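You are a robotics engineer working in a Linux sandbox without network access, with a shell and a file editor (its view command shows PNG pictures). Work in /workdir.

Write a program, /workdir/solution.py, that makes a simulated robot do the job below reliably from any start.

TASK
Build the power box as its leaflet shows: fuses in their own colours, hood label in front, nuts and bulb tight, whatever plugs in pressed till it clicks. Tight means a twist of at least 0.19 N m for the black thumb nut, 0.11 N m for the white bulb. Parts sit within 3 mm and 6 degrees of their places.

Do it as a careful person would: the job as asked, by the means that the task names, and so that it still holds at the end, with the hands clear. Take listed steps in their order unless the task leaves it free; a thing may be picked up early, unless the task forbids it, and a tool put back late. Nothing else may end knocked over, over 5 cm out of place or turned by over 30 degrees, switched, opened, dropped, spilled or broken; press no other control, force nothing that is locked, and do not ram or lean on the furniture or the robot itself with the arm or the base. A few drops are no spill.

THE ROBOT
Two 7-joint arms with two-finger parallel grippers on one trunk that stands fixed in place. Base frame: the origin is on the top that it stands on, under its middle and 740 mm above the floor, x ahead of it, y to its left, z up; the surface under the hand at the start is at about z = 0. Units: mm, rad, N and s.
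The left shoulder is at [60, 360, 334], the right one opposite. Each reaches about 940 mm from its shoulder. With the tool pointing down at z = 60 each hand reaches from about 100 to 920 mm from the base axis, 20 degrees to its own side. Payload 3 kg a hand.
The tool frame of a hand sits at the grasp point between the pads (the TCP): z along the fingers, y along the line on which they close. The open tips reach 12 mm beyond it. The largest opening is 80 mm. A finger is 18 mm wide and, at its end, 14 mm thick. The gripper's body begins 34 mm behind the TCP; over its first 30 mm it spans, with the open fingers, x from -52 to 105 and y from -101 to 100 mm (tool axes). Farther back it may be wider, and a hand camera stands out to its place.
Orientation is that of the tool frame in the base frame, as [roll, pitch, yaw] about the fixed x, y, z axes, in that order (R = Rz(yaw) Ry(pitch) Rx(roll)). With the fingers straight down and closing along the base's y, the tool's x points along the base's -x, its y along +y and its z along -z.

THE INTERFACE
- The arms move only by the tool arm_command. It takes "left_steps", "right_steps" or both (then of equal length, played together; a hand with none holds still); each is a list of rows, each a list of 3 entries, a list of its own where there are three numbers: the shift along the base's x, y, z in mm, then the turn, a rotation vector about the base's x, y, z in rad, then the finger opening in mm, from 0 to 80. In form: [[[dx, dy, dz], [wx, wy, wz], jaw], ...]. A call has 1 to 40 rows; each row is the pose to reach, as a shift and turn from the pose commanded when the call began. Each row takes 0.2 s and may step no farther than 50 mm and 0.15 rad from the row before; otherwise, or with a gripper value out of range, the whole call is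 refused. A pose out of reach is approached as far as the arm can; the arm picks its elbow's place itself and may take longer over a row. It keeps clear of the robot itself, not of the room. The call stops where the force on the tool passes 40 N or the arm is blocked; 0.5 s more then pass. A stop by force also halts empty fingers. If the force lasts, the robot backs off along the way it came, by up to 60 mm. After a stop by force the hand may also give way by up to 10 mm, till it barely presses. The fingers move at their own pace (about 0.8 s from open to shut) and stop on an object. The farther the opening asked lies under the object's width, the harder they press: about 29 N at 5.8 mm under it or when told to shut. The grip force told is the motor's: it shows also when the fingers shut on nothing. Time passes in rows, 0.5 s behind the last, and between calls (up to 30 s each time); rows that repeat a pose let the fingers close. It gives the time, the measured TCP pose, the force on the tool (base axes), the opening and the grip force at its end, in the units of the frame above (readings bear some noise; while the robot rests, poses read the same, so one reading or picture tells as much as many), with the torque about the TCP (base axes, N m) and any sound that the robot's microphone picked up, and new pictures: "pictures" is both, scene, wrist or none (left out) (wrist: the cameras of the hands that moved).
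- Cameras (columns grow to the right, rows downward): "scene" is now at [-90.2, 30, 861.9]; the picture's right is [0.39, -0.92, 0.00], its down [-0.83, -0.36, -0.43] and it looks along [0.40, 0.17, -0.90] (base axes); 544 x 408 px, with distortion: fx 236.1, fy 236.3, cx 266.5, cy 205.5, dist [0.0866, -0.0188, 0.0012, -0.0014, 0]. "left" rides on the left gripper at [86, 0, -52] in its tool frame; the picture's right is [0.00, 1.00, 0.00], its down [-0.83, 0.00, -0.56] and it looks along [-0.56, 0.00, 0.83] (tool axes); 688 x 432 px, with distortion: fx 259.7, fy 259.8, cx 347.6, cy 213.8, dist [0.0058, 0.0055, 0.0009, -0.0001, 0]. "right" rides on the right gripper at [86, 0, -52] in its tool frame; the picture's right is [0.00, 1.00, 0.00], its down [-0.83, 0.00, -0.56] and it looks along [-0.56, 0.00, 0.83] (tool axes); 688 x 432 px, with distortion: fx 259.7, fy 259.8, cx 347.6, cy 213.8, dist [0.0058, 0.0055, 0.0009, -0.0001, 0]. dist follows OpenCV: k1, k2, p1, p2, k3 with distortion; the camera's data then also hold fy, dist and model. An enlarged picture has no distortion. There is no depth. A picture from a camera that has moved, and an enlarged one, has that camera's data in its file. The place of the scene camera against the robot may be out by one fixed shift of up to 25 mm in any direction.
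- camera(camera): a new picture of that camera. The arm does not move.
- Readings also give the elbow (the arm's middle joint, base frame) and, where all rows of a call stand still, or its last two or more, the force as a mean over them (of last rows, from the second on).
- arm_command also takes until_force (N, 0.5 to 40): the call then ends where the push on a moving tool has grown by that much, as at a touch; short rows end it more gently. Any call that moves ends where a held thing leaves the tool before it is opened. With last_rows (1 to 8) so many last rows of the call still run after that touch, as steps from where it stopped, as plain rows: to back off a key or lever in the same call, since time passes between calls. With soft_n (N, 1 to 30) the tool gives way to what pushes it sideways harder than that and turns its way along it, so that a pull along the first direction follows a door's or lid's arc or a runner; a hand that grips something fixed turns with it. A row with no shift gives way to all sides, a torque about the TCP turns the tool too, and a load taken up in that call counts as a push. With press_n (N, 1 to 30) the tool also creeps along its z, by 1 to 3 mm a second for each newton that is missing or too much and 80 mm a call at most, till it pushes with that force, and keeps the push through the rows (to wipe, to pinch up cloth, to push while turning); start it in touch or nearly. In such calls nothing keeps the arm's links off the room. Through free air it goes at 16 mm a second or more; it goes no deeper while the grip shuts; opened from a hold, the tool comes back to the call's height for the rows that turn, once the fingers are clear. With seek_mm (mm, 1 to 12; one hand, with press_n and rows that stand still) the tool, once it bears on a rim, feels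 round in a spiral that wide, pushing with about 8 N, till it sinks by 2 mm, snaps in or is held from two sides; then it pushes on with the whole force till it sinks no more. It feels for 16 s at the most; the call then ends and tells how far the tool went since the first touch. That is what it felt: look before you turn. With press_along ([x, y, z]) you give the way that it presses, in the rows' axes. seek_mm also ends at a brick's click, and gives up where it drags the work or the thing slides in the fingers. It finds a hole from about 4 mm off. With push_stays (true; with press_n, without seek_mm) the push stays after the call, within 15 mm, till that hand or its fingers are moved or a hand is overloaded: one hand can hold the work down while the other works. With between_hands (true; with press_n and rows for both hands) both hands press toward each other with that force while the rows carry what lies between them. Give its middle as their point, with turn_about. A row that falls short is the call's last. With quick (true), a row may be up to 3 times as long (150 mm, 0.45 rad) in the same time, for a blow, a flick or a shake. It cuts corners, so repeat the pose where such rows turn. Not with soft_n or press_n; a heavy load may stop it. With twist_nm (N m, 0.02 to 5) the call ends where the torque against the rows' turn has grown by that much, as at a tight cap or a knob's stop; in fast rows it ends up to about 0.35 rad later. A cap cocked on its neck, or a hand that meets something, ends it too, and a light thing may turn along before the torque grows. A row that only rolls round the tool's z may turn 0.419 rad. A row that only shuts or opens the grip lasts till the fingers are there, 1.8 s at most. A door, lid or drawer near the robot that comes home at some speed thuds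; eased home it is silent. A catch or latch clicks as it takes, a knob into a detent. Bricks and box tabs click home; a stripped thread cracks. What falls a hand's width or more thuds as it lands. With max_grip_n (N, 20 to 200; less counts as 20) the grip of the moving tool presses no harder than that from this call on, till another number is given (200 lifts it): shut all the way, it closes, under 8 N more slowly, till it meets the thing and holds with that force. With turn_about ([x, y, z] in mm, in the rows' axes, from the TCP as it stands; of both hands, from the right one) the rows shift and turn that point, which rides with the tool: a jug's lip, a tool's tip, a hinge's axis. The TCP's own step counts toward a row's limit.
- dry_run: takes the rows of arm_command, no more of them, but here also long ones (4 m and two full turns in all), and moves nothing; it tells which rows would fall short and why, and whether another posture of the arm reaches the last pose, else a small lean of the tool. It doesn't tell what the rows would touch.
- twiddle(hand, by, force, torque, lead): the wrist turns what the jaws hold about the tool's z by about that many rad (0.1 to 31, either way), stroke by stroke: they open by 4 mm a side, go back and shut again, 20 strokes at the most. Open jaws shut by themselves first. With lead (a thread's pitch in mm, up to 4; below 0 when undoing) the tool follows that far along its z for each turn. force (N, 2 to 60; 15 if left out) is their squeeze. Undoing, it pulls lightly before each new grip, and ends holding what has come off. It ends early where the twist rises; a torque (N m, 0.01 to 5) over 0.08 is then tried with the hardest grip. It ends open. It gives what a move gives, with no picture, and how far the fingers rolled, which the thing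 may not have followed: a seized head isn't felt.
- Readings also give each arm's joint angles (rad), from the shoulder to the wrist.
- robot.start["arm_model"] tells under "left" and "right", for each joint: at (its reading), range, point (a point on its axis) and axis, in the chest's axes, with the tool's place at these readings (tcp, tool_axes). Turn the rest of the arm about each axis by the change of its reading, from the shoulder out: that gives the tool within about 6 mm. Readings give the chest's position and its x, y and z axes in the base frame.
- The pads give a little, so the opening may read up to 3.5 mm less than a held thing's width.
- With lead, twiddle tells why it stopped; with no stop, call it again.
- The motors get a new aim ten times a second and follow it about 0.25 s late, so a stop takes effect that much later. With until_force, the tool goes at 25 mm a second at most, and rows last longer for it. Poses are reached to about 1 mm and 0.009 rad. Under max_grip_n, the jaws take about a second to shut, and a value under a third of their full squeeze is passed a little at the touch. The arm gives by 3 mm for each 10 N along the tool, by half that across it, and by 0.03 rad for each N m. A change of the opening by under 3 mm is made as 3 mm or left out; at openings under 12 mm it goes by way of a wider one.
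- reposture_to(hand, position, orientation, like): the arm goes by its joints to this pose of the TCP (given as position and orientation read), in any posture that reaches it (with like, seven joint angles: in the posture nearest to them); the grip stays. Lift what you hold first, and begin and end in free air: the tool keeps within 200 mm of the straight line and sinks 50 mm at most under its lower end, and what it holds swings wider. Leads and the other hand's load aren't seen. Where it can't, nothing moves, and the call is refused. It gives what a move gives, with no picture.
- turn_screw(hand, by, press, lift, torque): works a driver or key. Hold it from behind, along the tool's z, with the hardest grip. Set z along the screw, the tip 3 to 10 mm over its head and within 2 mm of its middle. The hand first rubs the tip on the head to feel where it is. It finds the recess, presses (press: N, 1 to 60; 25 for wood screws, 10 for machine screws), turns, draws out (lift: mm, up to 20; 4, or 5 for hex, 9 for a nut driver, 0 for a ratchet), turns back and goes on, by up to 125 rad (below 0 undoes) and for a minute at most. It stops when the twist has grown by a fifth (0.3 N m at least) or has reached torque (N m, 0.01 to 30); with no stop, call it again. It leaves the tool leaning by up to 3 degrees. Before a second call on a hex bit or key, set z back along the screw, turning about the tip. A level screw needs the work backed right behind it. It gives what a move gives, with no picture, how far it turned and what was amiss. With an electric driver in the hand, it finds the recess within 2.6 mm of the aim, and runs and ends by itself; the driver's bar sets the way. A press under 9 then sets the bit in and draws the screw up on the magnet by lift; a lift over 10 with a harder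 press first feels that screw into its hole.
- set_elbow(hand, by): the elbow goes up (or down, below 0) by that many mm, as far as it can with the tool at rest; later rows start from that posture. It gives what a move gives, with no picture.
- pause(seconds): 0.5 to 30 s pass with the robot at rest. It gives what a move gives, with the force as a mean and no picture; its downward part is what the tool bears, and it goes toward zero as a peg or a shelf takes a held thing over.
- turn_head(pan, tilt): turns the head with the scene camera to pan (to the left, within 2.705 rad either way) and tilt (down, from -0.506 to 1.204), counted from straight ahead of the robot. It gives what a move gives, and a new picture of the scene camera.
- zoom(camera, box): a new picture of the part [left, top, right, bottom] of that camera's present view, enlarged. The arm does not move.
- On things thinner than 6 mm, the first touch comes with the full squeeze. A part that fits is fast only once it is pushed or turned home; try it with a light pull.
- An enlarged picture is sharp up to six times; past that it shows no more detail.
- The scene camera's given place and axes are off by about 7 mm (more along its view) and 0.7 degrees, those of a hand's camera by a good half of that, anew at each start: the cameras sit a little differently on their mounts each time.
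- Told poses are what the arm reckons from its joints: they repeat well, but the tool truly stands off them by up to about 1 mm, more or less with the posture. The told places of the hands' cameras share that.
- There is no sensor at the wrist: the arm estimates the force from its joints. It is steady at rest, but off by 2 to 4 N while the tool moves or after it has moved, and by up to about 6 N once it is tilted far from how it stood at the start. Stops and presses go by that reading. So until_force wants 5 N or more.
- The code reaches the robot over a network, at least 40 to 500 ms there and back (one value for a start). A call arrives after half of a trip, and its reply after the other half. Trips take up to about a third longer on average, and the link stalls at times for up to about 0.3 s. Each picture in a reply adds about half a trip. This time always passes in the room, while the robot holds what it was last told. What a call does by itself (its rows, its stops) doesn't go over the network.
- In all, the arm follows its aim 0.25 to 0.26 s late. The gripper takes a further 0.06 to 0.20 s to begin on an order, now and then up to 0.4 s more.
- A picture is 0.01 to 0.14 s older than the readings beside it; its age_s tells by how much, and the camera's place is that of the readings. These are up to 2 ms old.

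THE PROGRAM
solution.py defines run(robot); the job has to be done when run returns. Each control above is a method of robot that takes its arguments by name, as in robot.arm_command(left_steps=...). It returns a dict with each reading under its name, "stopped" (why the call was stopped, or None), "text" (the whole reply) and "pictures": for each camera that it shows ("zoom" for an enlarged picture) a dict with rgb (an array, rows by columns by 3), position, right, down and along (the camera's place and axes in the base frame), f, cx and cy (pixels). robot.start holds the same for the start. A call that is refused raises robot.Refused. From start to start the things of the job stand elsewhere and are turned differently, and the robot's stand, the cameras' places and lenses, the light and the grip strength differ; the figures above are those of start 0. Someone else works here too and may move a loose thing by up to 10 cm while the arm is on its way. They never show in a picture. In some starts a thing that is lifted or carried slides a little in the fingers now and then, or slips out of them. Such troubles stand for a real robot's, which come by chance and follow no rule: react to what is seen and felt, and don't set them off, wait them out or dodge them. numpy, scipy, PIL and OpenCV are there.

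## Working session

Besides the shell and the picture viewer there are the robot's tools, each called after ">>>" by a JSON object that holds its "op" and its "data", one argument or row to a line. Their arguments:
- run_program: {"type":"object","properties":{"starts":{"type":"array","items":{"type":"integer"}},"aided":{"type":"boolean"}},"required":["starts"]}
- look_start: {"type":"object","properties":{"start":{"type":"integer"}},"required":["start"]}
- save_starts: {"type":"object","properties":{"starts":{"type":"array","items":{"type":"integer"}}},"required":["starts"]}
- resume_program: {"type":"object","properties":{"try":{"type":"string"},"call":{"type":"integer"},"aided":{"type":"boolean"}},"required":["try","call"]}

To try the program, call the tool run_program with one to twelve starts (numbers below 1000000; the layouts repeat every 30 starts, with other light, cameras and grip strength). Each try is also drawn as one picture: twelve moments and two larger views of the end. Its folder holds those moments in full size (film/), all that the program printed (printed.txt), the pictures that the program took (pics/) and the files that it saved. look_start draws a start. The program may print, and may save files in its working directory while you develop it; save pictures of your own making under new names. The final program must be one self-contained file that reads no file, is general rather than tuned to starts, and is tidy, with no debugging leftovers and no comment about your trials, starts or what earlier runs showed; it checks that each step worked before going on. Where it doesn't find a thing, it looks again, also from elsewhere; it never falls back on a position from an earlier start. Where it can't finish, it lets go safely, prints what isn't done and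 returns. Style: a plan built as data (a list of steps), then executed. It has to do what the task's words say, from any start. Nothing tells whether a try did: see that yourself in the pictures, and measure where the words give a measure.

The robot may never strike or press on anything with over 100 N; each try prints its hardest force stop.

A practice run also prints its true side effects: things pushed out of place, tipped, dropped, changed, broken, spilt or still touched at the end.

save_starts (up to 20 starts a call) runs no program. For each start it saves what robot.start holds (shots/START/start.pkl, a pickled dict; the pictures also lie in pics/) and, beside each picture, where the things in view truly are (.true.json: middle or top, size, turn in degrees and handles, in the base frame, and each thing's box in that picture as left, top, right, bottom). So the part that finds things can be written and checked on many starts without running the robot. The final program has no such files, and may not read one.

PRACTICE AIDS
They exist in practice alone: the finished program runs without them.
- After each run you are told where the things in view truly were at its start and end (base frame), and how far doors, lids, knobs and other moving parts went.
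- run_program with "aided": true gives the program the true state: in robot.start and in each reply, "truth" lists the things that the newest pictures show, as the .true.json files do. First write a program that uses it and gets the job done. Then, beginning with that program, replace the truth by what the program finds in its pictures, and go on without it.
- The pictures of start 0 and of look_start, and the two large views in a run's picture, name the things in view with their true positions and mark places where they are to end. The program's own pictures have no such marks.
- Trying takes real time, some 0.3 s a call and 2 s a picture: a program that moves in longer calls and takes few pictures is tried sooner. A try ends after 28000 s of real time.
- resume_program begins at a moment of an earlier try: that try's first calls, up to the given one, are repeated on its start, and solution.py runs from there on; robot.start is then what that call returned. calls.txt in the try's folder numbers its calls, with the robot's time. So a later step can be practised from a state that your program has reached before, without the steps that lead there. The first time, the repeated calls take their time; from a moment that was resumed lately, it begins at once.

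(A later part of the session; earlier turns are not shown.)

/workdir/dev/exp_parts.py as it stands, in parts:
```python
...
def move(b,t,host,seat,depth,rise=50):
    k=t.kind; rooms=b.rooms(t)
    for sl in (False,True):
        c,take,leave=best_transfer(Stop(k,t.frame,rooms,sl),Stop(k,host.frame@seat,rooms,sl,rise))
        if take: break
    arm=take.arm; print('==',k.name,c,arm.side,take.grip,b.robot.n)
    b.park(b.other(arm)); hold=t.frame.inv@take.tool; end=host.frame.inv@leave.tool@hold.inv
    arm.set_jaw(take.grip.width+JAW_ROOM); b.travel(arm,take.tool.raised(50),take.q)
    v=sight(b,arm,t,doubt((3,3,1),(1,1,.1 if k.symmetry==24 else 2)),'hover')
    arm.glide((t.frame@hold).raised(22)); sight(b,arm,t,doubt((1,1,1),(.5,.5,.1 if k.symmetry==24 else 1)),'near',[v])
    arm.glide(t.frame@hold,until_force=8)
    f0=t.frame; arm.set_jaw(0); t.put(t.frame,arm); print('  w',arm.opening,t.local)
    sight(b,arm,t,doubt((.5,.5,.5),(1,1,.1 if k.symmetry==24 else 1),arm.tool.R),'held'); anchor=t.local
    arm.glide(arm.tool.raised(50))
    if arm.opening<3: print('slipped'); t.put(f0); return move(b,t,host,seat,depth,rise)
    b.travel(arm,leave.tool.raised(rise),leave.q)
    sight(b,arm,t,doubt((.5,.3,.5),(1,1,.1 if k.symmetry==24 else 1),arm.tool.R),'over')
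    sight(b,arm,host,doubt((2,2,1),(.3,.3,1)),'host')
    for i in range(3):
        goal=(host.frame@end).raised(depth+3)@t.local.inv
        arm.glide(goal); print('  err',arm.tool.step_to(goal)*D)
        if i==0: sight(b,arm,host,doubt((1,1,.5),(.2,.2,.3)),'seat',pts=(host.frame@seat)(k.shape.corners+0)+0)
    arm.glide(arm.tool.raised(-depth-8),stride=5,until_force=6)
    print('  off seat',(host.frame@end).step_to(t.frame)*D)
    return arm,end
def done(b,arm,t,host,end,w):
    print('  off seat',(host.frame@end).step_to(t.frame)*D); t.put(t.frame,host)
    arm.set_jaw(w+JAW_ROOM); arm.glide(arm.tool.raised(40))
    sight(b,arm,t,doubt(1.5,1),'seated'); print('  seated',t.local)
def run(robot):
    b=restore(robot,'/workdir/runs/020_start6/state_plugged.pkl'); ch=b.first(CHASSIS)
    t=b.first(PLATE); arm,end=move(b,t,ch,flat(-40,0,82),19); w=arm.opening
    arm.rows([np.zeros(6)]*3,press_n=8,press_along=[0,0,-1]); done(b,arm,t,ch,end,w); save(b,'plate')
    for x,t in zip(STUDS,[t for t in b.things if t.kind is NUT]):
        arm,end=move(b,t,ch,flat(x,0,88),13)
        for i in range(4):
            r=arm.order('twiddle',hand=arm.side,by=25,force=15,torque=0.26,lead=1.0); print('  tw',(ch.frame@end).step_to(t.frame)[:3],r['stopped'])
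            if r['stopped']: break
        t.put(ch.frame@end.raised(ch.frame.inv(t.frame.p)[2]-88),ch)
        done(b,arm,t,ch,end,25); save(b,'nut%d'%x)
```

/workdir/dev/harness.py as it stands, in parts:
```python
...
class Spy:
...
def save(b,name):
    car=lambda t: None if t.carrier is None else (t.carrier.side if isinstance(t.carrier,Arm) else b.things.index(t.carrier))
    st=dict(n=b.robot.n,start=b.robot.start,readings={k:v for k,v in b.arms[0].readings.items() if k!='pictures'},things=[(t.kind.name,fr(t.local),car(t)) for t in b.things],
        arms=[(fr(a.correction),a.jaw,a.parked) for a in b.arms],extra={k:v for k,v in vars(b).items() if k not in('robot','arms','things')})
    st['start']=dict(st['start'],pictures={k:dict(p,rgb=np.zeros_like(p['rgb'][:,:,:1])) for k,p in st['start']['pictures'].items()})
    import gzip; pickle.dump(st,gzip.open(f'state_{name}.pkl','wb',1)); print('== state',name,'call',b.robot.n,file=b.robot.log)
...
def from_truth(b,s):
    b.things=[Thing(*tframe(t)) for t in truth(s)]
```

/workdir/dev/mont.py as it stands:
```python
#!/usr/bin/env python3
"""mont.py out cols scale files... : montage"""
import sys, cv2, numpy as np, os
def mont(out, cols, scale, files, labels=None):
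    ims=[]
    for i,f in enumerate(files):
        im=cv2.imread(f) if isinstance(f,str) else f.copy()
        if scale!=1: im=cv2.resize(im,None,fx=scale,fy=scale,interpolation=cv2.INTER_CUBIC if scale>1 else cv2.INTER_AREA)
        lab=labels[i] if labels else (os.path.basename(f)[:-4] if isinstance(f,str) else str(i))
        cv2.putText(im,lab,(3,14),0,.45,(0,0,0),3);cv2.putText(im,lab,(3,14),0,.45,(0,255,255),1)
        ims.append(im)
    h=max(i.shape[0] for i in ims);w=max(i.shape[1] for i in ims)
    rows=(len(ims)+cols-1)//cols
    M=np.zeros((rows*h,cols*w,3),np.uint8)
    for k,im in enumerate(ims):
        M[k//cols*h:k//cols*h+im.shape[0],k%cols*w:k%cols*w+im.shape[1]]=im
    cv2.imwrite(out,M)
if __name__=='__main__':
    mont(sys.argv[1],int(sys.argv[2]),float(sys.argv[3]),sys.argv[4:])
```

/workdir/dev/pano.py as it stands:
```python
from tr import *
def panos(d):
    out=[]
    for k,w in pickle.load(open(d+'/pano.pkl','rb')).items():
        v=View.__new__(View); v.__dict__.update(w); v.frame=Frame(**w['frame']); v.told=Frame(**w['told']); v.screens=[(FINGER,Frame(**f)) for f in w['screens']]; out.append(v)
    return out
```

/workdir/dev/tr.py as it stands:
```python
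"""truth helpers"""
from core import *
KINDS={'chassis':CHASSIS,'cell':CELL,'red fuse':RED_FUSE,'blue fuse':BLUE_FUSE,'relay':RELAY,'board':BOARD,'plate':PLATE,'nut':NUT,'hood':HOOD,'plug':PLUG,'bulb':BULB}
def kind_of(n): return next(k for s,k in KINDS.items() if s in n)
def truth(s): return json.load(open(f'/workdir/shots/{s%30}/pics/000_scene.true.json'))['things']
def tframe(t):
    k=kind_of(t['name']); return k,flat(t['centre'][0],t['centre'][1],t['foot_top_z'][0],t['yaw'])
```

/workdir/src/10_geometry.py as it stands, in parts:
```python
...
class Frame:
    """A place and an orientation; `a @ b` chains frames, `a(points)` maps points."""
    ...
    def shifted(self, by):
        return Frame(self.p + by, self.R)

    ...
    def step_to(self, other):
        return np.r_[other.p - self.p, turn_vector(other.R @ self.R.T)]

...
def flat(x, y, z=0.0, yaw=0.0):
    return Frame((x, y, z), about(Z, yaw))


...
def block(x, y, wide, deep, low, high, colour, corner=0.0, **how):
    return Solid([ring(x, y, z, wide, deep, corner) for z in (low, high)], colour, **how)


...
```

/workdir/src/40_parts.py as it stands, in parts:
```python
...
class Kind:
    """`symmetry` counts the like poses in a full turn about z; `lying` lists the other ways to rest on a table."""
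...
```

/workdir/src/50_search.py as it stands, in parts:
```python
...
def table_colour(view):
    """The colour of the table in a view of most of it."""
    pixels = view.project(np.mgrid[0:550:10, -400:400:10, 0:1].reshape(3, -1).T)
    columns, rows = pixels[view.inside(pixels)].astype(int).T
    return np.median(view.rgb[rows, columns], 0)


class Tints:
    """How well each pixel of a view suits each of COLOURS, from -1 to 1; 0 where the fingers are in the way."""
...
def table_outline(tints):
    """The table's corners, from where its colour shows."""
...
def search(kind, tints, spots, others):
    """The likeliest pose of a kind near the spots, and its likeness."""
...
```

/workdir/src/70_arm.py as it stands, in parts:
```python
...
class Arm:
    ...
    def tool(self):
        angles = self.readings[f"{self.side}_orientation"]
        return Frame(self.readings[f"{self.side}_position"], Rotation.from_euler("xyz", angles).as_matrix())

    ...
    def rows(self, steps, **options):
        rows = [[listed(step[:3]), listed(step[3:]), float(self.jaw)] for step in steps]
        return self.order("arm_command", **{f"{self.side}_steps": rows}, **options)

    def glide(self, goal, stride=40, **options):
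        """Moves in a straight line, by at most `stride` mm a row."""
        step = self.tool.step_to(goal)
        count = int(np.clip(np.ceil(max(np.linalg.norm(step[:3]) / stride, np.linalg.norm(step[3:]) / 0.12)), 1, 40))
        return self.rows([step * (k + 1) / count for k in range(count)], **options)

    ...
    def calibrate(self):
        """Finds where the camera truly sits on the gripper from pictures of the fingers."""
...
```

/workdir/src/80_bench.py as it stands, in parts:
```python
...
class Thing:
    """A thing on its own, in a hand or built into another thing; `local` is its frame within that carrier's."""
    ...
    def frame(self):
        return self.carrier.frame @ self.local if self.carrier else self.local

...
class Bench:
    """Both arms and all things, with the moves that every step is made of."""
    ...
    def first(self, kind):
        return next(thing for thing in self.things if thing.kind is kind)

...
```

```bash
cd /workdir && cat runs/025_start6/log.txt | cut -c1-260; rm -f dev/v/a.png; python dev/mont.py dev/v/a.png 3 0.7 runs/025_start6/s1*.png
```

```text
169 repost l  -> t 203.7 [430.7, 679.9, 252.1] F [1.6, -0.9, -0.3] Tz -0.08 w 65.5 0.0  
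170 repost l  -> t 206.5 [123.4, 896.3, 319.9] F [2.1, 0.8, 1.1] Tz 0.19 w 65.5 0.0  
171 repost l  -> t 209.3 [-277.4, 824.2, 391.5] F [2.5, 1.0, 0.3] Tz -0.03 w 65.5 0.1  
172 arm_co l 1x(-0.5 0.3 0.1 r0.1 j66) -> t 211.1 [-278.6, 825.0, 391.1] F [1.4, 0.1, 1.2] Tz 0.03 w 65.5 0.0  
173 arm_co r 1x(0.0 0.0 0.0 r0.0 j20) -> t 212.6 [-277.7, -825.0, 391.7] F [-1.6, 0.1, -0.2] Tz -0.07 w 20.2 0.1  
174 repost r  -> t 215.0 [265.7, -1031.5, 477.0] F [2.1, 0.9, 3.0] Tz -0.32 w 20.2 0.0  
175 repost r  -> t 217.2 [763.0, -673.3, 581.5] F [0.0, 0.5, 1.8] Tz -0.14 w 20.2 0.0 ['stops so far: 1, the hardest at 40 N', 'stopped (right hand): the force on the tool passed its limit at 40 N (the readings are from after the stop); the commanded pose is n
176 repost r  -> t 218.3 [763.9, -672.6, 581.2] F [-0.6, -2.2, 1.0] Tz 0.02 w 20.2 0.1 ['stops so far: 2, the hardest at 40 N', 'stopped (right hand): the force on the tool passed its limit at 40 N (the readings are from after the stop); the commanded pose is 
177 repost r  -> t 219.6 [765.0, -664.0, 577.2] F [0.0, -1.9, 1.0] Tz -0.04 w 20.2 0.2 ['stops so far: 3, the hardest at 40 N', 'stopped (right hand): the force on the tool passed its limit at 40 N (the readings are from after the stop); the commanded pose is 
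178 arm_co r 33x(-492.0 1134.0 -398.2 r176.8 j20) -> t 229.8 [274.8, 469.9, 179.4] F [1.1, -3.5, -0.8] Tz 0.16 w 20.2 0.1 ['stops so far: 3, the hardest at 40 N'] ['stops so far']
179 zoom {'camera': 'right', 'box': [27, 31, 666, 432]}
180 arm_co r 1x(4.0 -0.9 -29.2 r0.9 j20) -> t 232.2 [276.7, 469.8, 149.8] F [0.6, -2.0, 0.5] Tz 0.0 w 20.2 0.1 ['stops so far: 3, the hardest at 40 N'] ['stops so far']
181 zoom {'camera': 'right', 'box': [0, 0, 688, 432]}
182 arm_co r 1x(3.0 -0.7 -21.5 r0.9 j20) until_force=8 -> t 234.1 [277.2, 469.6, 149.7] F [0.9, -0.4, -0.6] Tz 0.03 w 20.2 0.1 ['stops so far: 3, the hardest at 40 N', 'stopped in row 1 (right hand): touch'] ['stops so far', 'stopped in row 1 (ri']
183 arm_co r 1x(0.0 0.0 0.0 r0.0 j0) -> t 235.5 [277.0, 469.7, 150.1] F [-0.2, 0.4, -1.9] Tz 0.0 w 0.0 25.5 ['stops so far: 3, the hardest at 40 N'] ['stops so far']
184 zoom {'camera': 'right', 'box': [0, 0, 688, 432]}
185 arm_co r 2x(0.0 0.0 50.0 r0.0 j0) -> t 237.3 [276.3, 469.4, 192.0] F [-0.6, -0.9, 0.8] Tz -0.12 w 0.0 24.8 ['right hand out of reach, approached as far as the arm can: row 2 (row 2: the arm would meet the other arm; short by 7.0 mm and 0.0 rad)', 'stops so
186 arm_co r 1x(0.0 0.0 0.0 r0.0 j20) -> t 240.3 [277.2, 469.5, 192.1] F [-1.6, -0.9, 0.8] Tz -0.13 w 19.9 0.1 ['stops so far: 3, the hardest at 40 N'] ['stops so far']
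187 reposture_to {'hand': 'right'} REFUSED it found no way there; nothing moved
```

View /workdir/dev/v/a.png

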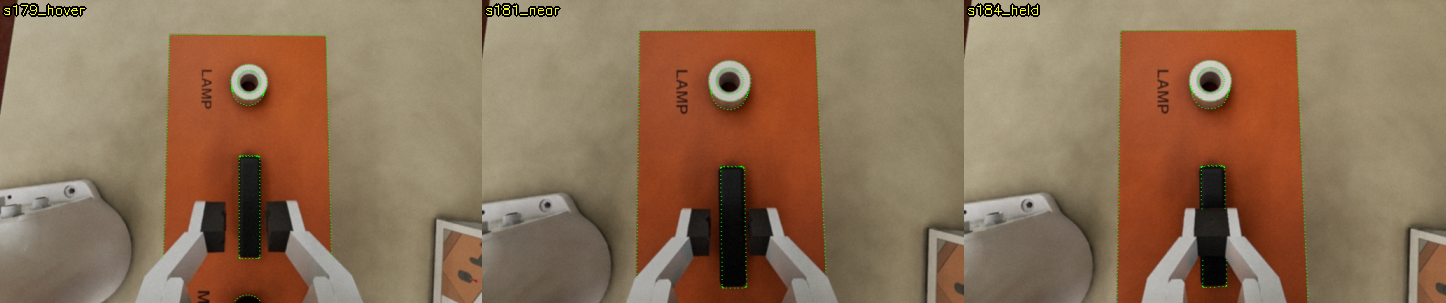

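View /workdir/runs/025_start6/film.png

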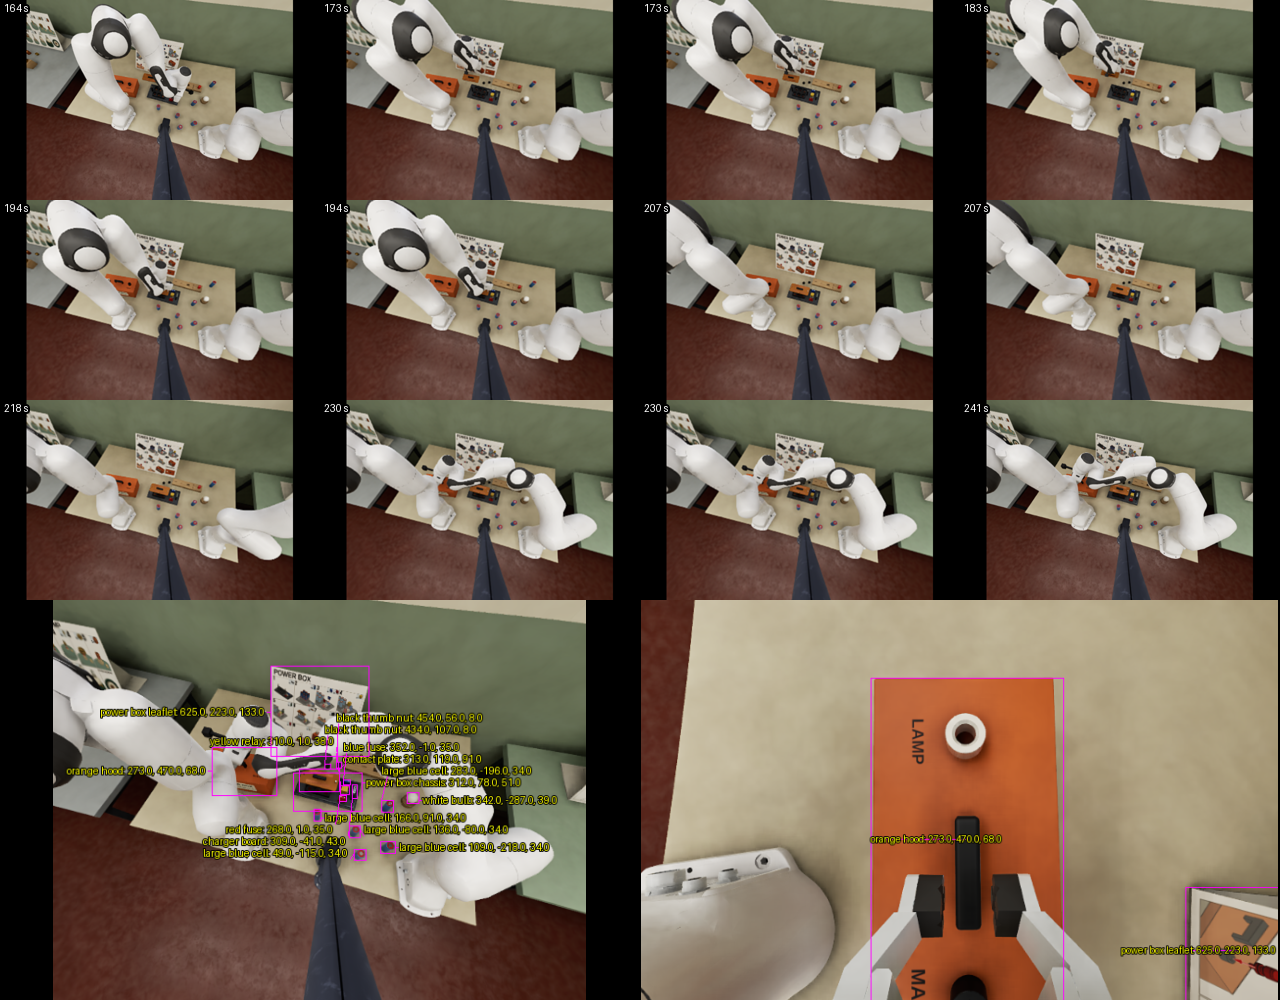

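```bash
cd /workdir && sed -n 7,7p runs/025_start6/log.txt; sed -n 17p runs/025_start6/log.txt; ls runs/025_start6/film
```

```text
175 repost r  -> t 217.2 [763.0, -673.3, 581.5] F [0.0, 0.5, 1.8] Tz -0.14 w 20.2 0.0 ['stops so far: 1, the hardest at 40 N', 'stopped (right hand): the force on the tool passed its limit at 40 N (the readings are from after the stop); the commanded pose is now the measured one'] ['stops so far', 'stopped (right hand)']
185 arm_co r 2x(0.0 0.0 50.0 r0.0 j0) -> t 237.3 [276.3, 469.4, 192.0] F [-0.6, -0.9, 0.8] Tz -0.12 w 0.0 24.8 ['right hand out of reach, approached as far as the arm can: row 2 (row 2: the arm would meet the other arm; short by 7.0 mm and 0.0 rad)', 'stops so far: 3, the hardest at 40 N'] ['right hand out of re', 'stops so far']
00_164s.png
01_173s.png
02_173s.png
03_183s.png
04_194s.png
05_194s.png
06_207s.png
07_207s.png
08_218s.png
09_230s.png
10_230s.png
11_241s.png
```

```bash
cd /workdir/dev && cat > t.py <<'E'
from pano import *
ims=[]
for d in sorted(glob.glob('/workdir/runs/011*'))+glob.glob('/workdir/runs/010*'):
    if not os.path.exists(d+'/pano.pkl'): continue
    V=panos(d); tints=[Tints(v,table_colour(v)) for v in V]; o=table_outline(tints)
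    r=cv2.minAreaRect(o.astype(np.float32)); print(d[-8:],np.round(r[0]),np.round(r[1]),round(r[2],1),o[np.argsort(-o[:,0])[:2]].round().ravel(), V[0].rgb.shape)
    if len(ims)<6: ims+=[v.rgb[...,::-1] for v in V]
mont('v/a.png',2,.3,ims)
E
rm -f v/a.png; python t.py
```

```text
_start31 [ 355. -150.] [1420.  850.] 90.0 [ 780. -860.  780.  560.] (1296, 2064, 3)
_start32 [360. 250.] [1420.  860.] 90.0 [ 790. -460.  790.  960.] (1296, 2064, 3)
_start44 [ 355. -150.] [ 850. 1400.] -0.0 [ 780. -850.  780.  550.] (1296, 2064, 3)
_start48 [335. 200.] [1420.  810.] 90.0 [ 740. -510.  740.  910.] (1296, 2064, 3)
_start53 [360. 145.] [1410.  860.] 90.0 [ 790. -560.  790.  850.] (1296, 2064, 3)
_start59 [365. 250.] [1420.  850.] 90.0 [ 790. -460.  790.  960.] (1296, 2064, 3)
1_start7 [360. -50.] [1400.  840.] 90.0 [ 780. -750.  780.  650.] (1296, 2064, 3)
_start34 [353. 256.] [1416.  866.] 89.5 [ 792.  960.  780. -456.] (1296, 2064, 3)
_start21 [353.  45.] [1417.  862.] 89.5 [ 791.  750.  778. -668.] (1296, 2064, 3)
```

View /workdir/dev/v/a.png

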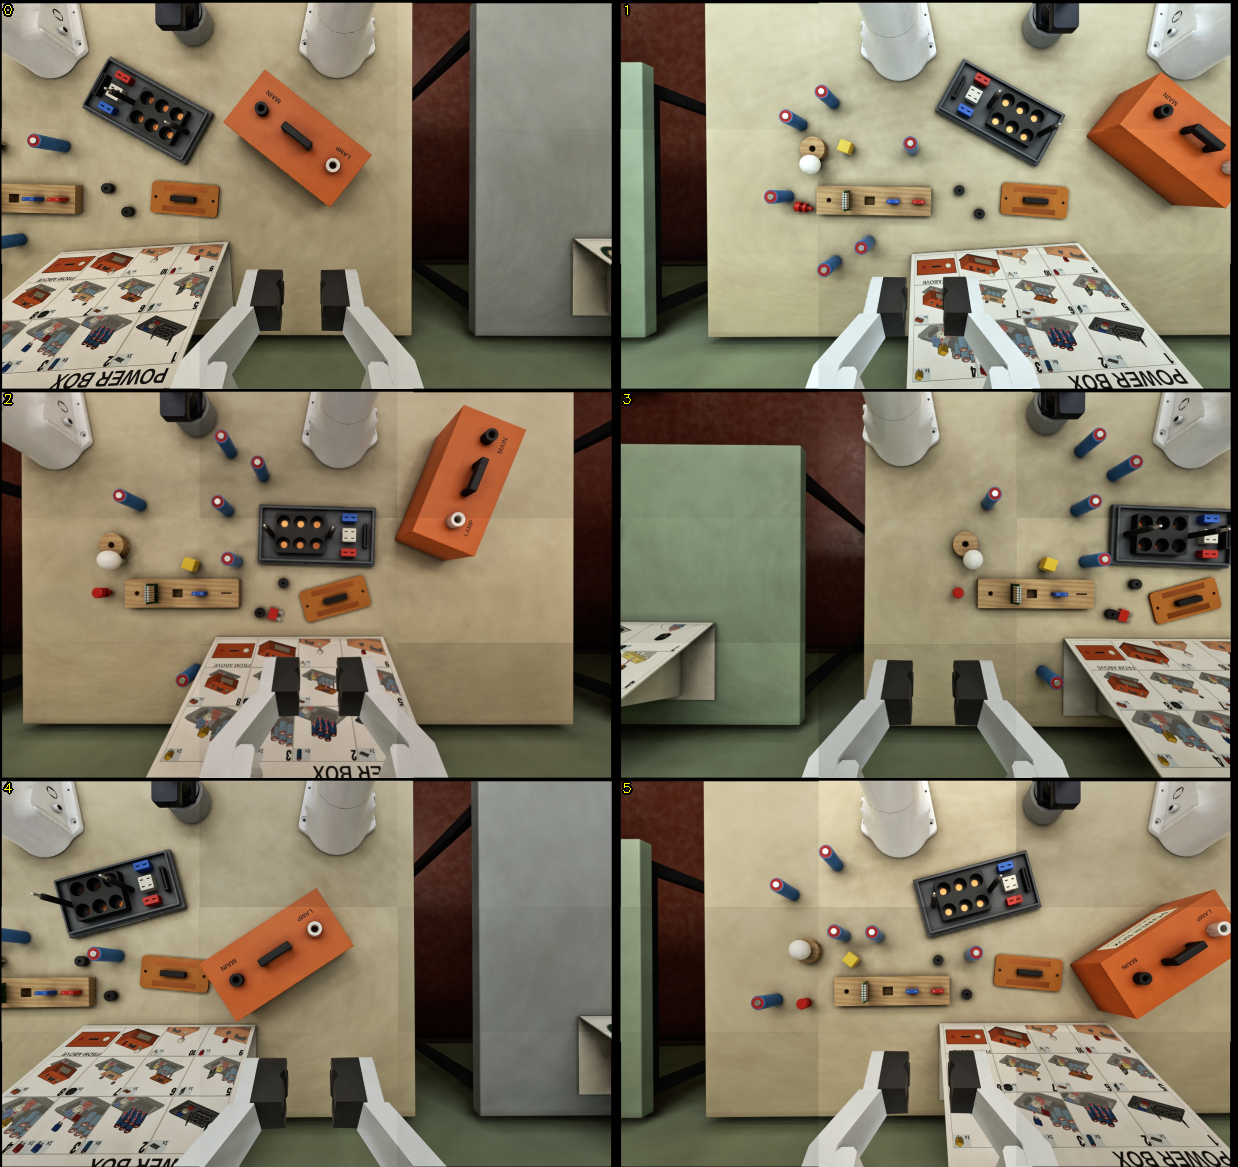

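```bash
cd /workdir
cat > dev/t.py <<'E'
from pano import *
V=panos('/workdir/runs/011_start44')
for t in truth(44): print(t['name'],t['centre'],t['yaw'],t['foot_top_z'])
tints=[Tints(v,table_colour(v)) for v in V]
spots=np.mgrid[250:450:6,-560:-380:6].reshape(2,-1).T
print(search(BULB,tints,spots,[]))
spots=np.mgrid[450:650:6,-500:300:6].reshape(2,-1).T
print(search(LEAFLET,tints,spots,[]))
spots=np.mgrid[350:650:6,-500:300:6].reshape(2,-1).T
print(search(RACK,tints,spots,[]))
E
cd dev; python t.py; grep -n "state_survey" -r /workdir/runs/015_start6/*.txt | head -2; head -40 /workdir/runs/015_start6/log.txt | cut -c1-120 | awk 'NR<12||NR>28'
```

```text
power box chassis [226.0, -168.0, 51.0] 105.0 [0.0, 101.0]
large blue cell [326.0, -499.0, 34.0] -80.0 [0.0, 68.0]
large blue cell [328.0, -415.0, 34.0] -58.0 [0.0, 68.0]
large blue cell [222.0, -626.0, 34.0] 112.0 [0.0, 68.0]
large blue cell [376.0, -183.0, 34.0] 47.0 [0.0, 68.0]
large blue cell [484.0, -669.0, 34.0] 140.0 [0.0, 68.0]
contact plate [421.0, -40.0, 9.0] -96.0 [0.0, 18.0]
red fuse [463.0, -268.0, 25.0] -90.0 [8.0, 42.0]
blue fuse [463.0, -328.0, 25.0] -90.0 [8.0, 42.0]
yellow relay [387.0, -473.0, 20.0] 141.0 [0.0, 39.0]
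charger board [464.0, -437.0, 34.0] -90.0 [5.0, 63.0]
black thumb nut [389.0, -265.0, 8.0] 79.0 [0.0, 15.0]
black thumb nut [474.0, -195.0, 8.0] 46.0 [0.0, 15.0]
orange hood [384.0, 223.0, 68.0] -57.0 [0.0, 135.0]
red isolator plug [491.0, -586.0, 21.0] 104.0 [0.0, 42.0]
white bulb [365.0, -584.0, 39.0] -97.0 [6.0, 72.0]
(np.float64(0.81278727623378), [ 375.  -590.8    5.4] [-114.1   -3.7   15.3])
(np.float64(0.4383245322238788), [741.7   7.2   0.7] [-113.9   -0.    -0.2])
(np.float64(0.5339115774704117), [ 464.1 -376.5    0.9] [-89.7   0.4   0.4])
1 arm_co l 4x(-20.0 0.0 147.0 r0.0 j80) -> t 1.5 [528.4, 115.6, 400.4] F [2.1, 0.3, 0.4] Tz 0.03 w 79.9 0.1  
2 arm_co r 3x(-20.0 0.0 111.1 r0.0 j80) -> t 2.9 [451.7, -302.4, 399.8] F [-0.8, -0.6, 0.7] Tz -0.03 w 79.9 0.0  
3 repost l  -> t 5.1 [462.0, 290.9, 498.6] F [1.6, 0.8, -0.4] Tz 0.0 w 79.9 0.0  
4 arm_co l 1x(0.0 0.0 0.0 r0.0 j80) -> t 6.2 [462.0, 290.6, 498.6] F [1.4, 0.6, -0.4] Tz 0.01 w 79.9 0.0  
5 zoom {'camera': 'left', 'box': [394, 263, 657, 428]}
6 zoom {'camera': 'left', 'box': [40, 263, 302, 427]}
7 arm_co l 1x(0.0 0.0 0.0 r0.0 j16) -> t 8.8 [461.8, 290.5, 498.7] F [1.0, 0.7, 1.0] Tz -0.03 w 15.8 0.0  
8 zoom {'camera': 'left', 'box': [199, 245, 497, 432]}
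9 repost r  -> t 11.8 [462.1, -290.7, 497.9] F [-1.7, -0.5, 0.6] Tz -0.27 w 79.9 0.1  
10 arm_co r 1x(0.0 0.0 0.0 r0.0 j80) -> t 12.8 [462.1, -290.7, 497.9] F [-1.6, -0.5, 0.5] Tz -0.27 w 79.9 0.0  
11 zoom {'camera': 'right', 'box': [393, 262, 655, 426]}
29 zoom {'camera': 'right', 'box': [225, 282, 463, 432]}
30 zoom {'camera': 'right', 'box': [449, 0, 688, 150]}
31 zoom {'camera': 'right', 'box': [449, 141, 688, 291]}
32 zoom {'camera': 'right', 'box': [449, 282, 688, 432]}
== state survey call 32
33 repost l  -> t 36.6 [149.7, 720.2, 430.4] F [1.8, -0.4, 0.7] Tz 0.01 w 15.8 0.0  
34 arm_co l 1x(0.3 -0.2 -0.4 r0.3 j16) -> t 37.6 [150.2, 720.0, 430.0] F [1.6, -0.3, 1.4] Tz 0.12 w 15.8 0.1  
35 arm_co r 1x(0.0 0.0 0.0 r0.0 j38) -> t 39.3 [462.1, -290.6, 497.7] F [-1.9, 0.3, 1.6] Tz -0.08 w 38.2 0.0  
36 repost r  -> t 42.6 [165.8, 90.8, 111.3] F [-1.4, 0.0, 1.2] Tz -0.1 w 38.2 0.1  
37 arm_co r 1x(0.2 0.2 -0.3 r0.3 j38) -> t 43.6 [166.0, 91.3, 110.0] F [-1.5, 0.6, 0.5] Tz -0.11 w 38.2 0.1  
38 zoom {'camera': 'right', 'box': [229, 142, 471, 294]}
39 arm_co r 1x(2.3 0.5 -27.5 r0.4 j38) -> t 45.3 [169.0, 91.2, 83.2] F [-0.2, -0.8, -0.1] Tz 0.04 w 38.2 0.1  
```

```bash
cd /workdir && python - <<'E'
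s=open('dev/exp_parts.py').read()
s=s[:s.index('def run(robot)')].replace("arm.glide(t.frame@hold,until_force=8)","arm.glide(t.frame@hold)")+'''
WALL=Kind('wall',[block(900,0,220,2000,0,1500,None)],'x')
def run(robot):
    b=Bench(Spy(robot)); from_truth(b,44); ch=b.first(CHASSIS)
    b.things+=[Thing(LEAFLET,flat(535,-130)),Thing(RACK,flat(464,-376,0,-90)),Thing(STAND,flat(365,-584)),Thing(WALL,Frame())]
    for arm in b.arms: arm.glide(arm.tool.shifted((-100,0,120))); print(arm.calibrate())
    t=b.first(HOOD); arm,end=move(b,t,ch,flat(0,0,14),100,rise=115); w=arm.opening
    arm.rows([np.zeros(6)]*3,press_n=10,press_along=[0,0,-1]); print('  off seat',(ch.frame@end).step_to(t.frame)*D)
    arm.rows([np.zeros(6)]*3,press_n=25,press_along=[0,0,-1]); done(b,arm,t,ch,end,w); save(b,'hood'); hood=t
    t=b.first(PLUG); arm,end=move(b,t,hood,flat(92,0,108.5),13); w=arm.opening
    arm.rows([np.zeros(6)]*3,press_n=10,press_along=[0,0,-1]); print('  off seat',(hood.frame@end).step_to(t.frame)*D)
    arm.rows([np.zeros(6)]*3,press_n=22,press_along=[0,0,-1]); print('  off seat',(hood.frame@end).step_to(t.frame)*D)
    arm.rows([np.zeros(6)]*3,press_n=28,press_along=[0,0,-1]); done(b,arm,t,hood,end,w); save(b,'plug')
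    t=b.first(BULB); arm,end=move(b,t,hood,flat(-92,0,110.5),14); w=arm.opening; save(b,'bulb')
'''
open('solution.py','w').write(s)
E
```

```text
(no output)
```

>>> {"op": "run_program", "data": {
  "starts": [44]
}}

```text
start 44: the program ran to its end; ended at 106 s after 93 calls; force stops 0; side effects: bb bulb is still touched; picture: runs/026_start44/film.png
truly, at the start (base frame, mm): power box chassis middle [226.0, -168.0, 51.0], turned 105.0 degrees; large blue cell middle [326.0, -499.0, 34.0], turned -80.0 degrees; large blue cell middle [328.0, -415.0, 34.0], turned -58.0 degrees; large blue cell middle [222.0, -626.0, 34.0], turned 112.0 degrees; large blue cell middle [376.0, -183.0, 34.0], turned 47.0 degrees; large blue cell middle [484.0, -669.0, 34.0], turned 140.0 degrees; contact plate middle [421.0, -40.0, 9.0], turned -96.0 degrees; red fuse middle [463.0, -268.0, 25.0], turned -90.0 degrees; blue fuse middle [463.0, -328.0, 25.0], turned -90.0 degrees; yellow relay middle [387.0, -473.0, 20.0], turned 141.0 degrees; charger board middle [464.0, -437.0, 34.0], turned -90.0 degrees; black thumb nut middle [389.0, -265.0, 8.0], turned 79.0 degrees; black thumb nut middle [474.0, -195.0, 8.0], turned 46.0 degrees; orange hood middle [384.0, 223.0, 68.0], turned -57.0 degrees; red isolator plug middle [491.0, -586.0, 21.0], turned 104.0 degrees; white bulb middle [365.0, -584.0, 39.0], turned -97.0 degrees
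truly, at the end (base frame, mm): power box chassis middle [226.0, -168.0, 51.0], turned 105.0 degrees; large blue cell middle [326.0, -499.0, 34.0], turned -80.0 degrees; large blue cell middle [328.0, -415.0, 34.0], turned -58.0 degrees; large blue cell middle [222.0, -626.0, 34.0], turned 112.0 degrees; large blue cell middle [149.0, -516.0, 34.0], turned -24.0 degrees; large blue cell middle [376.0, -183.0, 34.0], turned 47.0 degrees; large blue cell middle [484.0, -669.0, 34.0], turned 140.0 degrees; contact plate middle [421.0, -40.0, 9.0], turned -96.0 degrees; red fuse middle [463.0, -268.0, 25.0], turned -90.0 degrees; blue fuse middle [463.0, -328.0, 25.0], turned -90.0 degrees; yellow relay middle [387.0, -473.0, 20.0], turned 141.0 degrees; charger board middle [464.0, -437.0, 34.0], turned -90.0 degrees; black thumb nut middle [389.0, -265.0, 8.0], turned 79.0 degrees; black thumb nut middle [474.0, -195.0, 8.0], turned 46.0 degrees; orange hood middle [226.0, -168.0, 82.0], turned 105.0 degrees; red isolator plug middle [202.0, -79.0, 142.0], turned 148.0 degrees
True
True
== hood 0.8217538957106737 left Grip(across=90, width=14, height=130, slanted=(129,), depths=(0, 4)) 12
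  hover sup 0.75 [ 0.44  0.44  0.04 -0.14  0.23 -0.48]
  near sup 0.68 [-0.29 -0.11 -0.05 -0.06  0.08 -0.01]
  w 15.9 [  0.1  -0.5 129.9] [180.    0.  179.9]
  held sup 0.73 [ 1.11  0.7  -0.04  0.12 -0.3   0.05]
  over sup 0.74 [ 0.16 -0.79  0.11 -0.19  0.05 -0.07]
  host sup 0.00 [0. 0. 0. 0. 0. 0.]
  err [ 0.51 -0.31  0.24  0.05 -0.22  0.18]
  seat sup 0.00 [0. 0. 0. 0. 0. 0.]
  err [-0.19 -0.01 -1.06  0.27  0.25  0.18]
  err [-0.59  0.29  0.44 -0.4  -0.1  -0.27]
  off seat [-0.26 -1.03  1.26 -0.02  0.11 -0.01]
  off seat [-0.06 -1.53  1.16 -0.02  0.11 -0.01]
  off seat [-0.46 -1.13  0.06 -0.02  0.11 -0.01]
  seated sup 0.76 [ 0.24 -0.02 -0.1  -0.11  0.15 -0.05]
  seated [-1.1  0.5 14. ] [-0.1  0.1  0.3]
== plug 1.5749624746924553 right Grip(across=0, width=25.5, height=36, slanted=(33, 29), depths=(0, 4, 8)) 40
  hover sup 0.67 [ 1.91 -0.41 -0.55 -0.79 -0.77  0.  ]
  near sup 0.63 [-0.03  0.01  0.35 -0.19 -0.05  0.  ]
  w 24.8 [-0.7  0.4 36.2] [  30.3    0.2 -180. ]
  held sup 0.62 [ 0.93 -0.65  0.11  0.96  1.02 -0.01]
  over sup 0.64 [ 0.71 -0.46  0.29  0.14 -0.46  0.  ]
  host sup 0.68 [ 0.15  0.97  0.52  0.01 -0.46 -0.01]
  err [ 0.36  0.64 -0.8  -0.22 -0.27  0.2 ]
  seat sup 0.74 [ 0.34  0.13  0.25  0.03 -0.05 -0.02]
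  err [ 0.51 -0.    0.88  0.05  0.08  0.17]
  err [-0.69  0.1  -0.72 -0.07  0.08 -0.29]
  off seat [ 0.54  0.39  9.42 -0.05 -0.08  0.29]
  off seat [ 1.61  0.39  8.93 -0.04 -0.19  0.29]
  off seat [ 2.32  0.46  8.04  0.07 -0.36  0.29]
  off seat [ 2.64  0.26 -2.38  0.07 -0.08  0.29]
  seated sup 0.58 [-0.85 -0.02 -0.04  0.82 -0.57  0.02]
  seated [ 91.8  -1.8 106.1] [45.3  0.1 -1.1]
== bulb 4.873833656028477 right Grip(across=0, width=45, height=46, slanted=(43.5,), depths=(2,)) 73
  hover sup 0.90 [ 1.05  0.7   1.33 -0.06  0.14  0.  ]
  near sup 0.55 [-0.03 -0.02  0.06 -0.04  0.02 -0.  ]
  w 42.6 [-27.1  -0.4  35.6] [ -89.9   -0.  -142.3]
  held sup 0.89 [ 0.    0.23  0.03 -0.4  -0.06  0.3 ]
  over sup 0.79 [ 0.07 -0.04 -0.24  0.34  0.11 -0.26]
  host sup 0.75 [ 0.26  0.4  -0.    0.1   0.22  0.1 ]
  err [-0.14  0.31  0.34 -0.17  0.16  0.18]
  seat sup 0.78 [-0.01  0.08 -0.05 -0.01  0.01  0.06]
  err [ 0.08  0.45 -1.   -0.19  0.17 -0.27]
  err [-0.02 -0.55  0.4   0.31  0.13  0.21]
  off seat [ 0.09 -0.14  6.7  -0.24 -0.08 -0.17]
```

```bash
cd /workdir && sed -n '24,200p' runs/026_start44/log.txt | grep -v "zoom\|repost" | cut -c1-230; rm -f dev/v/a.png; python dev/mont.py dev/v/a.png 4 0.5 runs/026_start44/s*{host,seat,seated}.png
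```

```text
25 arm_co l 2x(0.0 0.0 50.0 r0.0 j0) -> t 24.9 [384.7, 224.5, 179.3] F [0.8, -0.2, -5.3] Tz 0.22 w 15.9 40.0  
26 arm_co l 1x(0.0 0.0 30.0 r0.0 j0) -> t 25.9 [385.2, 224.2, 209.9] F [2.5, -0.7, -4.9] Tz 0.13 w 15.9 40.1  
28 arm_co l 1x(0.5 -0.3 0.0 r0.3 j0) -> t 31.1 [226.8, -168.2, 258.6] F [1.2, 1.0, -4.1] Tz 0.05 w 15.9 40.4  
31 arm_co l 1x(-0.8 0.9 -11.8 r0.3 j0) -> t 32.5 [225.5, -167.0, 246.6] F [1.2, 0.7, -1.1] Tz 0.1 w 15.9 39.9  
33 arm_co l 1x(0.5 -0.3 0.2 r0.3 j0) -> t 33.5 [226.2, -167.3, 247.9] F [0.8, 1.0, -2.0] Tz -0.06 w 15.9 39.6  
34 arm_co l 1x(-0.2 -0.0 -1.1 r0.4 j0) -> t 34.4 [226.6, -167.6, 246.4] F [1.6, 0.6, -2.4] Tz -0.04 w 15.9 40.0  
35 arm_co l 22x(0.0 0.0 -108.0 r0.0 j0) until_force=6 -> t 39.6 [226.0, -168.3, 145.1] F [-0.7, -0.7, -2.5] Tz 0.32 w 15.9 40.0 ['stopped in row 22 (left hand): touch'] ['stopped in row 22 (l']
36 arm_co l 3x(0.0 0.0 0.0 r0.0 j0) press_n=10 press_along=[0, 0, -1] -> t 40.8 [226.2, -168.8, 145.0] F [-2.1, 0.2, 6.7] Tz 0.29 w 15.9 40.2  
37 arm_co l 3x(0.0 0.0 0.0 r0.0 j0) press_n=25 press_along=[0, 0, -1] -> t 42.0 [225.8, -168.4, 143.9] F [-4.0, 7.8, 20.9] Tz 0.13 w 15.9 40.5 ['heard: snap'] ['heard']
38 arm_co l 1x(0.0 0.0 0.0 r0.0 j22) -> t 43.5 [225.8, -168.4, 144.0] F [-0.9, -0.2, -0.8] Tz 0.11 w 21.9 0.1  
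39 arm_co l 1x(0.0 0.0 40.0 r0.0 j22) -> t 44.4 [226.0, -167.5, 173.3] F [0.5, 0.5, -0.7] Tz 0.09 w 21.9 0.1  
== state hood call 40
41 arm_co l 1x(0.0 0.0 30.0 r0.0 j22) -> t 46.3 [225.9, -167.5, 203.5] F [-0.9, 1.2, -0.5] Tz 0.13 w 21.9 0.1  
46 arm_co l 1x(-0.5 0.3 0.3 r0.3 j22) -> t 57.4 [-277.5, 824.4, 391.7] F [1.5, -0.1, -0.5] Tz 0.01 w 21.9 0.0  
47 arm_co r 1x(0.0 0.0 0.0 r0.0 j32) -> t 58.5 [-277.1, -824.6, 391.2] F [0.1, -0.7, 0.5] Tz 0.05 w 31.3 0.0  
50 arm_co r 1x(0.8 -0.6 -0.4 r0.3 j32) -> t 65.2 [492.2, -586.2, 85.2] F [-2.0, -0.9, 0.3] Tz 0.11 w 31.3 0.1  
52 arm_co r 1x(0.2 0.3 -27.8 r1.4 j32) -> t 66.3 [492.6, -586.8, 58.0] F [0.2, 0.9, 0.2] Tz 0.05 w 31.3 0.0  
54 arm_co r 1x(-0.2 1.0 -22.2 r0.4 j32) -> t 67.5 [491.6, -585.5, 36.0] F [-1.0, 0.4, 2.2] Tz 0.12 w 31.3 0.0  
55 arm_co r 1x(0.0 0.0 0.0 r0.0 j0) -> t 68.5 [491.5, -585.4, 36.0] F [-1.0, 0.3, 2.2] Tz 0.11 w 24.8 40.1  
57 arm_co r 2x(0.0 0.0 50.0 r0.0 j0) -> t 69.8 [491.4, -585.4, 85.8] F [-1.0, -0.2, 1.0] Tz -0.07 w 24.8 39.9  
60 arm_co r 1x(0.6 -0.3 0.7 r0.3 j0) -> t 73.9 [203.5, -79.7, 208.9] F [-0.2, -0.9, -0.6] Tz -0.01 w 24.6 39.8  
63 arm_co r 1x(-5.0 0.6 -34.4 r1.4 j0) -> t 75.3 [198.1, -79.7, 175.3] F [-0.6, -0.3, 2.0] Tz 0.09 w 24.6 40.3  
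65 arm_co r 1x(0.6 0.7 -0.5 r0.4 j0) -> t 76.4 [198.2, -79.0, 173.9] F [-0.4, -0.5, 1.8] Tz 0.03 w 24.6 40.3  
66 arm_co r 1x(0.5 -0.0 0.9 r0.2 j0) -> t 77.3 [199.4, -79.1, 175.5] F [-0.2, -1.4, 0.6] Tz -0.05 w 24.6 40.2  
67 arm_co r 5x(0.0 0.0 -21.0 r0.0 j0) until_force=6 -> t 78.6 [199.2, -78.6, 168.2] F [-1.4, -0.1, 1.9] Tz 0.06 w 24.6 39.6 ['stopped in row 3 (right hand): touch'] ['stopped in row 3 (ri']
68 arm_co r 3x(0.0 0.0 0.0 r0.0 j0) press_n=10 press_along=[0, 0, -1] -> t 79.8 [200.2, -78.6, 167.7] F [-0.7, -2.0, 9.4] Tz 0.04 w 24.6 39.7  
69 arm_co r 3x(0.0 0.0 0.0 r0.0 j0) press_n=22 press_along=[0, 0, -1] -> t 81.1 [200.8, -78.6, 166.8] F [0.9, -4.8, 20.2] Tz 0.06 w 24.6 40.0  
70 arm_co r 3x(0.0 0.0 0.0 r0.0 j0) press_n=28 press_along=[0, 0, -1] -> t 82.3 [201.3, -78.8, 156.4] F [3.9, -3.5, 17.0] Tz 0.1 w 24.6 39.9 ['heard: snap'] ['heard']
71 arm_co r 1x(0.0 0.0 0.0 r0.0 j31) -> t 84.7 [201.6, -78.8, 156.3] F [-1.7, 0.4, 1.4] Tz 0.05 w 30.6 0.0  
72 arm_co r 1x(0.0 0.0 40.0 r0.0 j31) -> t 85.6 [199.3, -78.6, 191.7] F [-0.8, -0.4, -0.3] Tz -0.05 w 30.6 0.1  
== state plug call 73
74 arm_co r 1x(0.0 0.0 0.0 r0.0 j51) -> t 88.2 [199.4, -78.9, 190.9] F [-1.3, 0.2, -0.6] Tz -0.03 w 50.5 0.0  
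77 arm_co r 1x(1.1 1.2 -0.0 r0.2 j51) -> t 92.4 [367.3, -583.0, 100.8] F [0.0, -3.4, 0.5] Tz -0.25 w 50.5 0.0  
79 arm_co r 1x(0.1 -0.4 -26.4 r0.2 j51) -> t 93.6 [367.9, -583.2, 75.1] F [0.8, -3.4, -0.3] Tz -0.21 w 50.5 0.0  
81 arm_co r 1x(-0.5 -0.2 -22.6 r0.1 j51) -> t 94.8 [366.7, -583.0, 52.1] F [0.3, -2.4, 1.6] Tz -0.15 w 50.5 0.0  
82 arm_co r 1x(0.0 0.0 0.0 r0.0 j0) -> t 96.3 [366.5, -582.9, 52.1] F [0.1, -2.3, 1.5] Tz -0.16 w 42.6 39.8  
84 arm_co r 2x(0.0 0.0 50.0 r0.0 j0) -> t 97.8 [366.6, -583.4, 102.2] F [0.4, -2.3, -1.9] Tz -0.2 w 42.6 39.6  
86 arm_co r 1x(0.1 -0.2 0.1 r0.2 j0) -> t 101.0 [250.3, -256.0, 220.4] F [1.8, -2.3, 0.5] Tz -0.38 w 42.6 40.2  
89 arm_co r 1x(0.3 -0.2 -33.3 r0.5 j0) -> t 102.5 [250.7, -256.5, 186.8] F [0.3, -2.8, 1.8] Tz -0.24 w 42.6 39.6  
91 arm_co r 1x(-0.0 0.5 0.3 r0.4 j0) -> t 103.6 [250.6, -256.5, 188.1] F [0.8, -2.8, 1.1] Tz -0.28 w 42.6 39.6  
92 arm_co r 1x(0.1 0.5 -1.0 r0.4 j0) -> t 104.4 [250.7, -255.5, 186.7] F [0.4, -3.2, 1.7] Tz -0.23 w 42.6 39.9  
93 arm_co r 5x(0.0 0.0 -22.0 r0.0 j0) until_force=6 -> t 105.9 [250.7, -256.0, 176.8] F [-0.5, -2.5, 2.7] Tz -0.18 w 42.6 39.9 ['stopped in row 4 (right hand): touch'] ['stopped in row 4 (ri']
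== state bulb call 93
```

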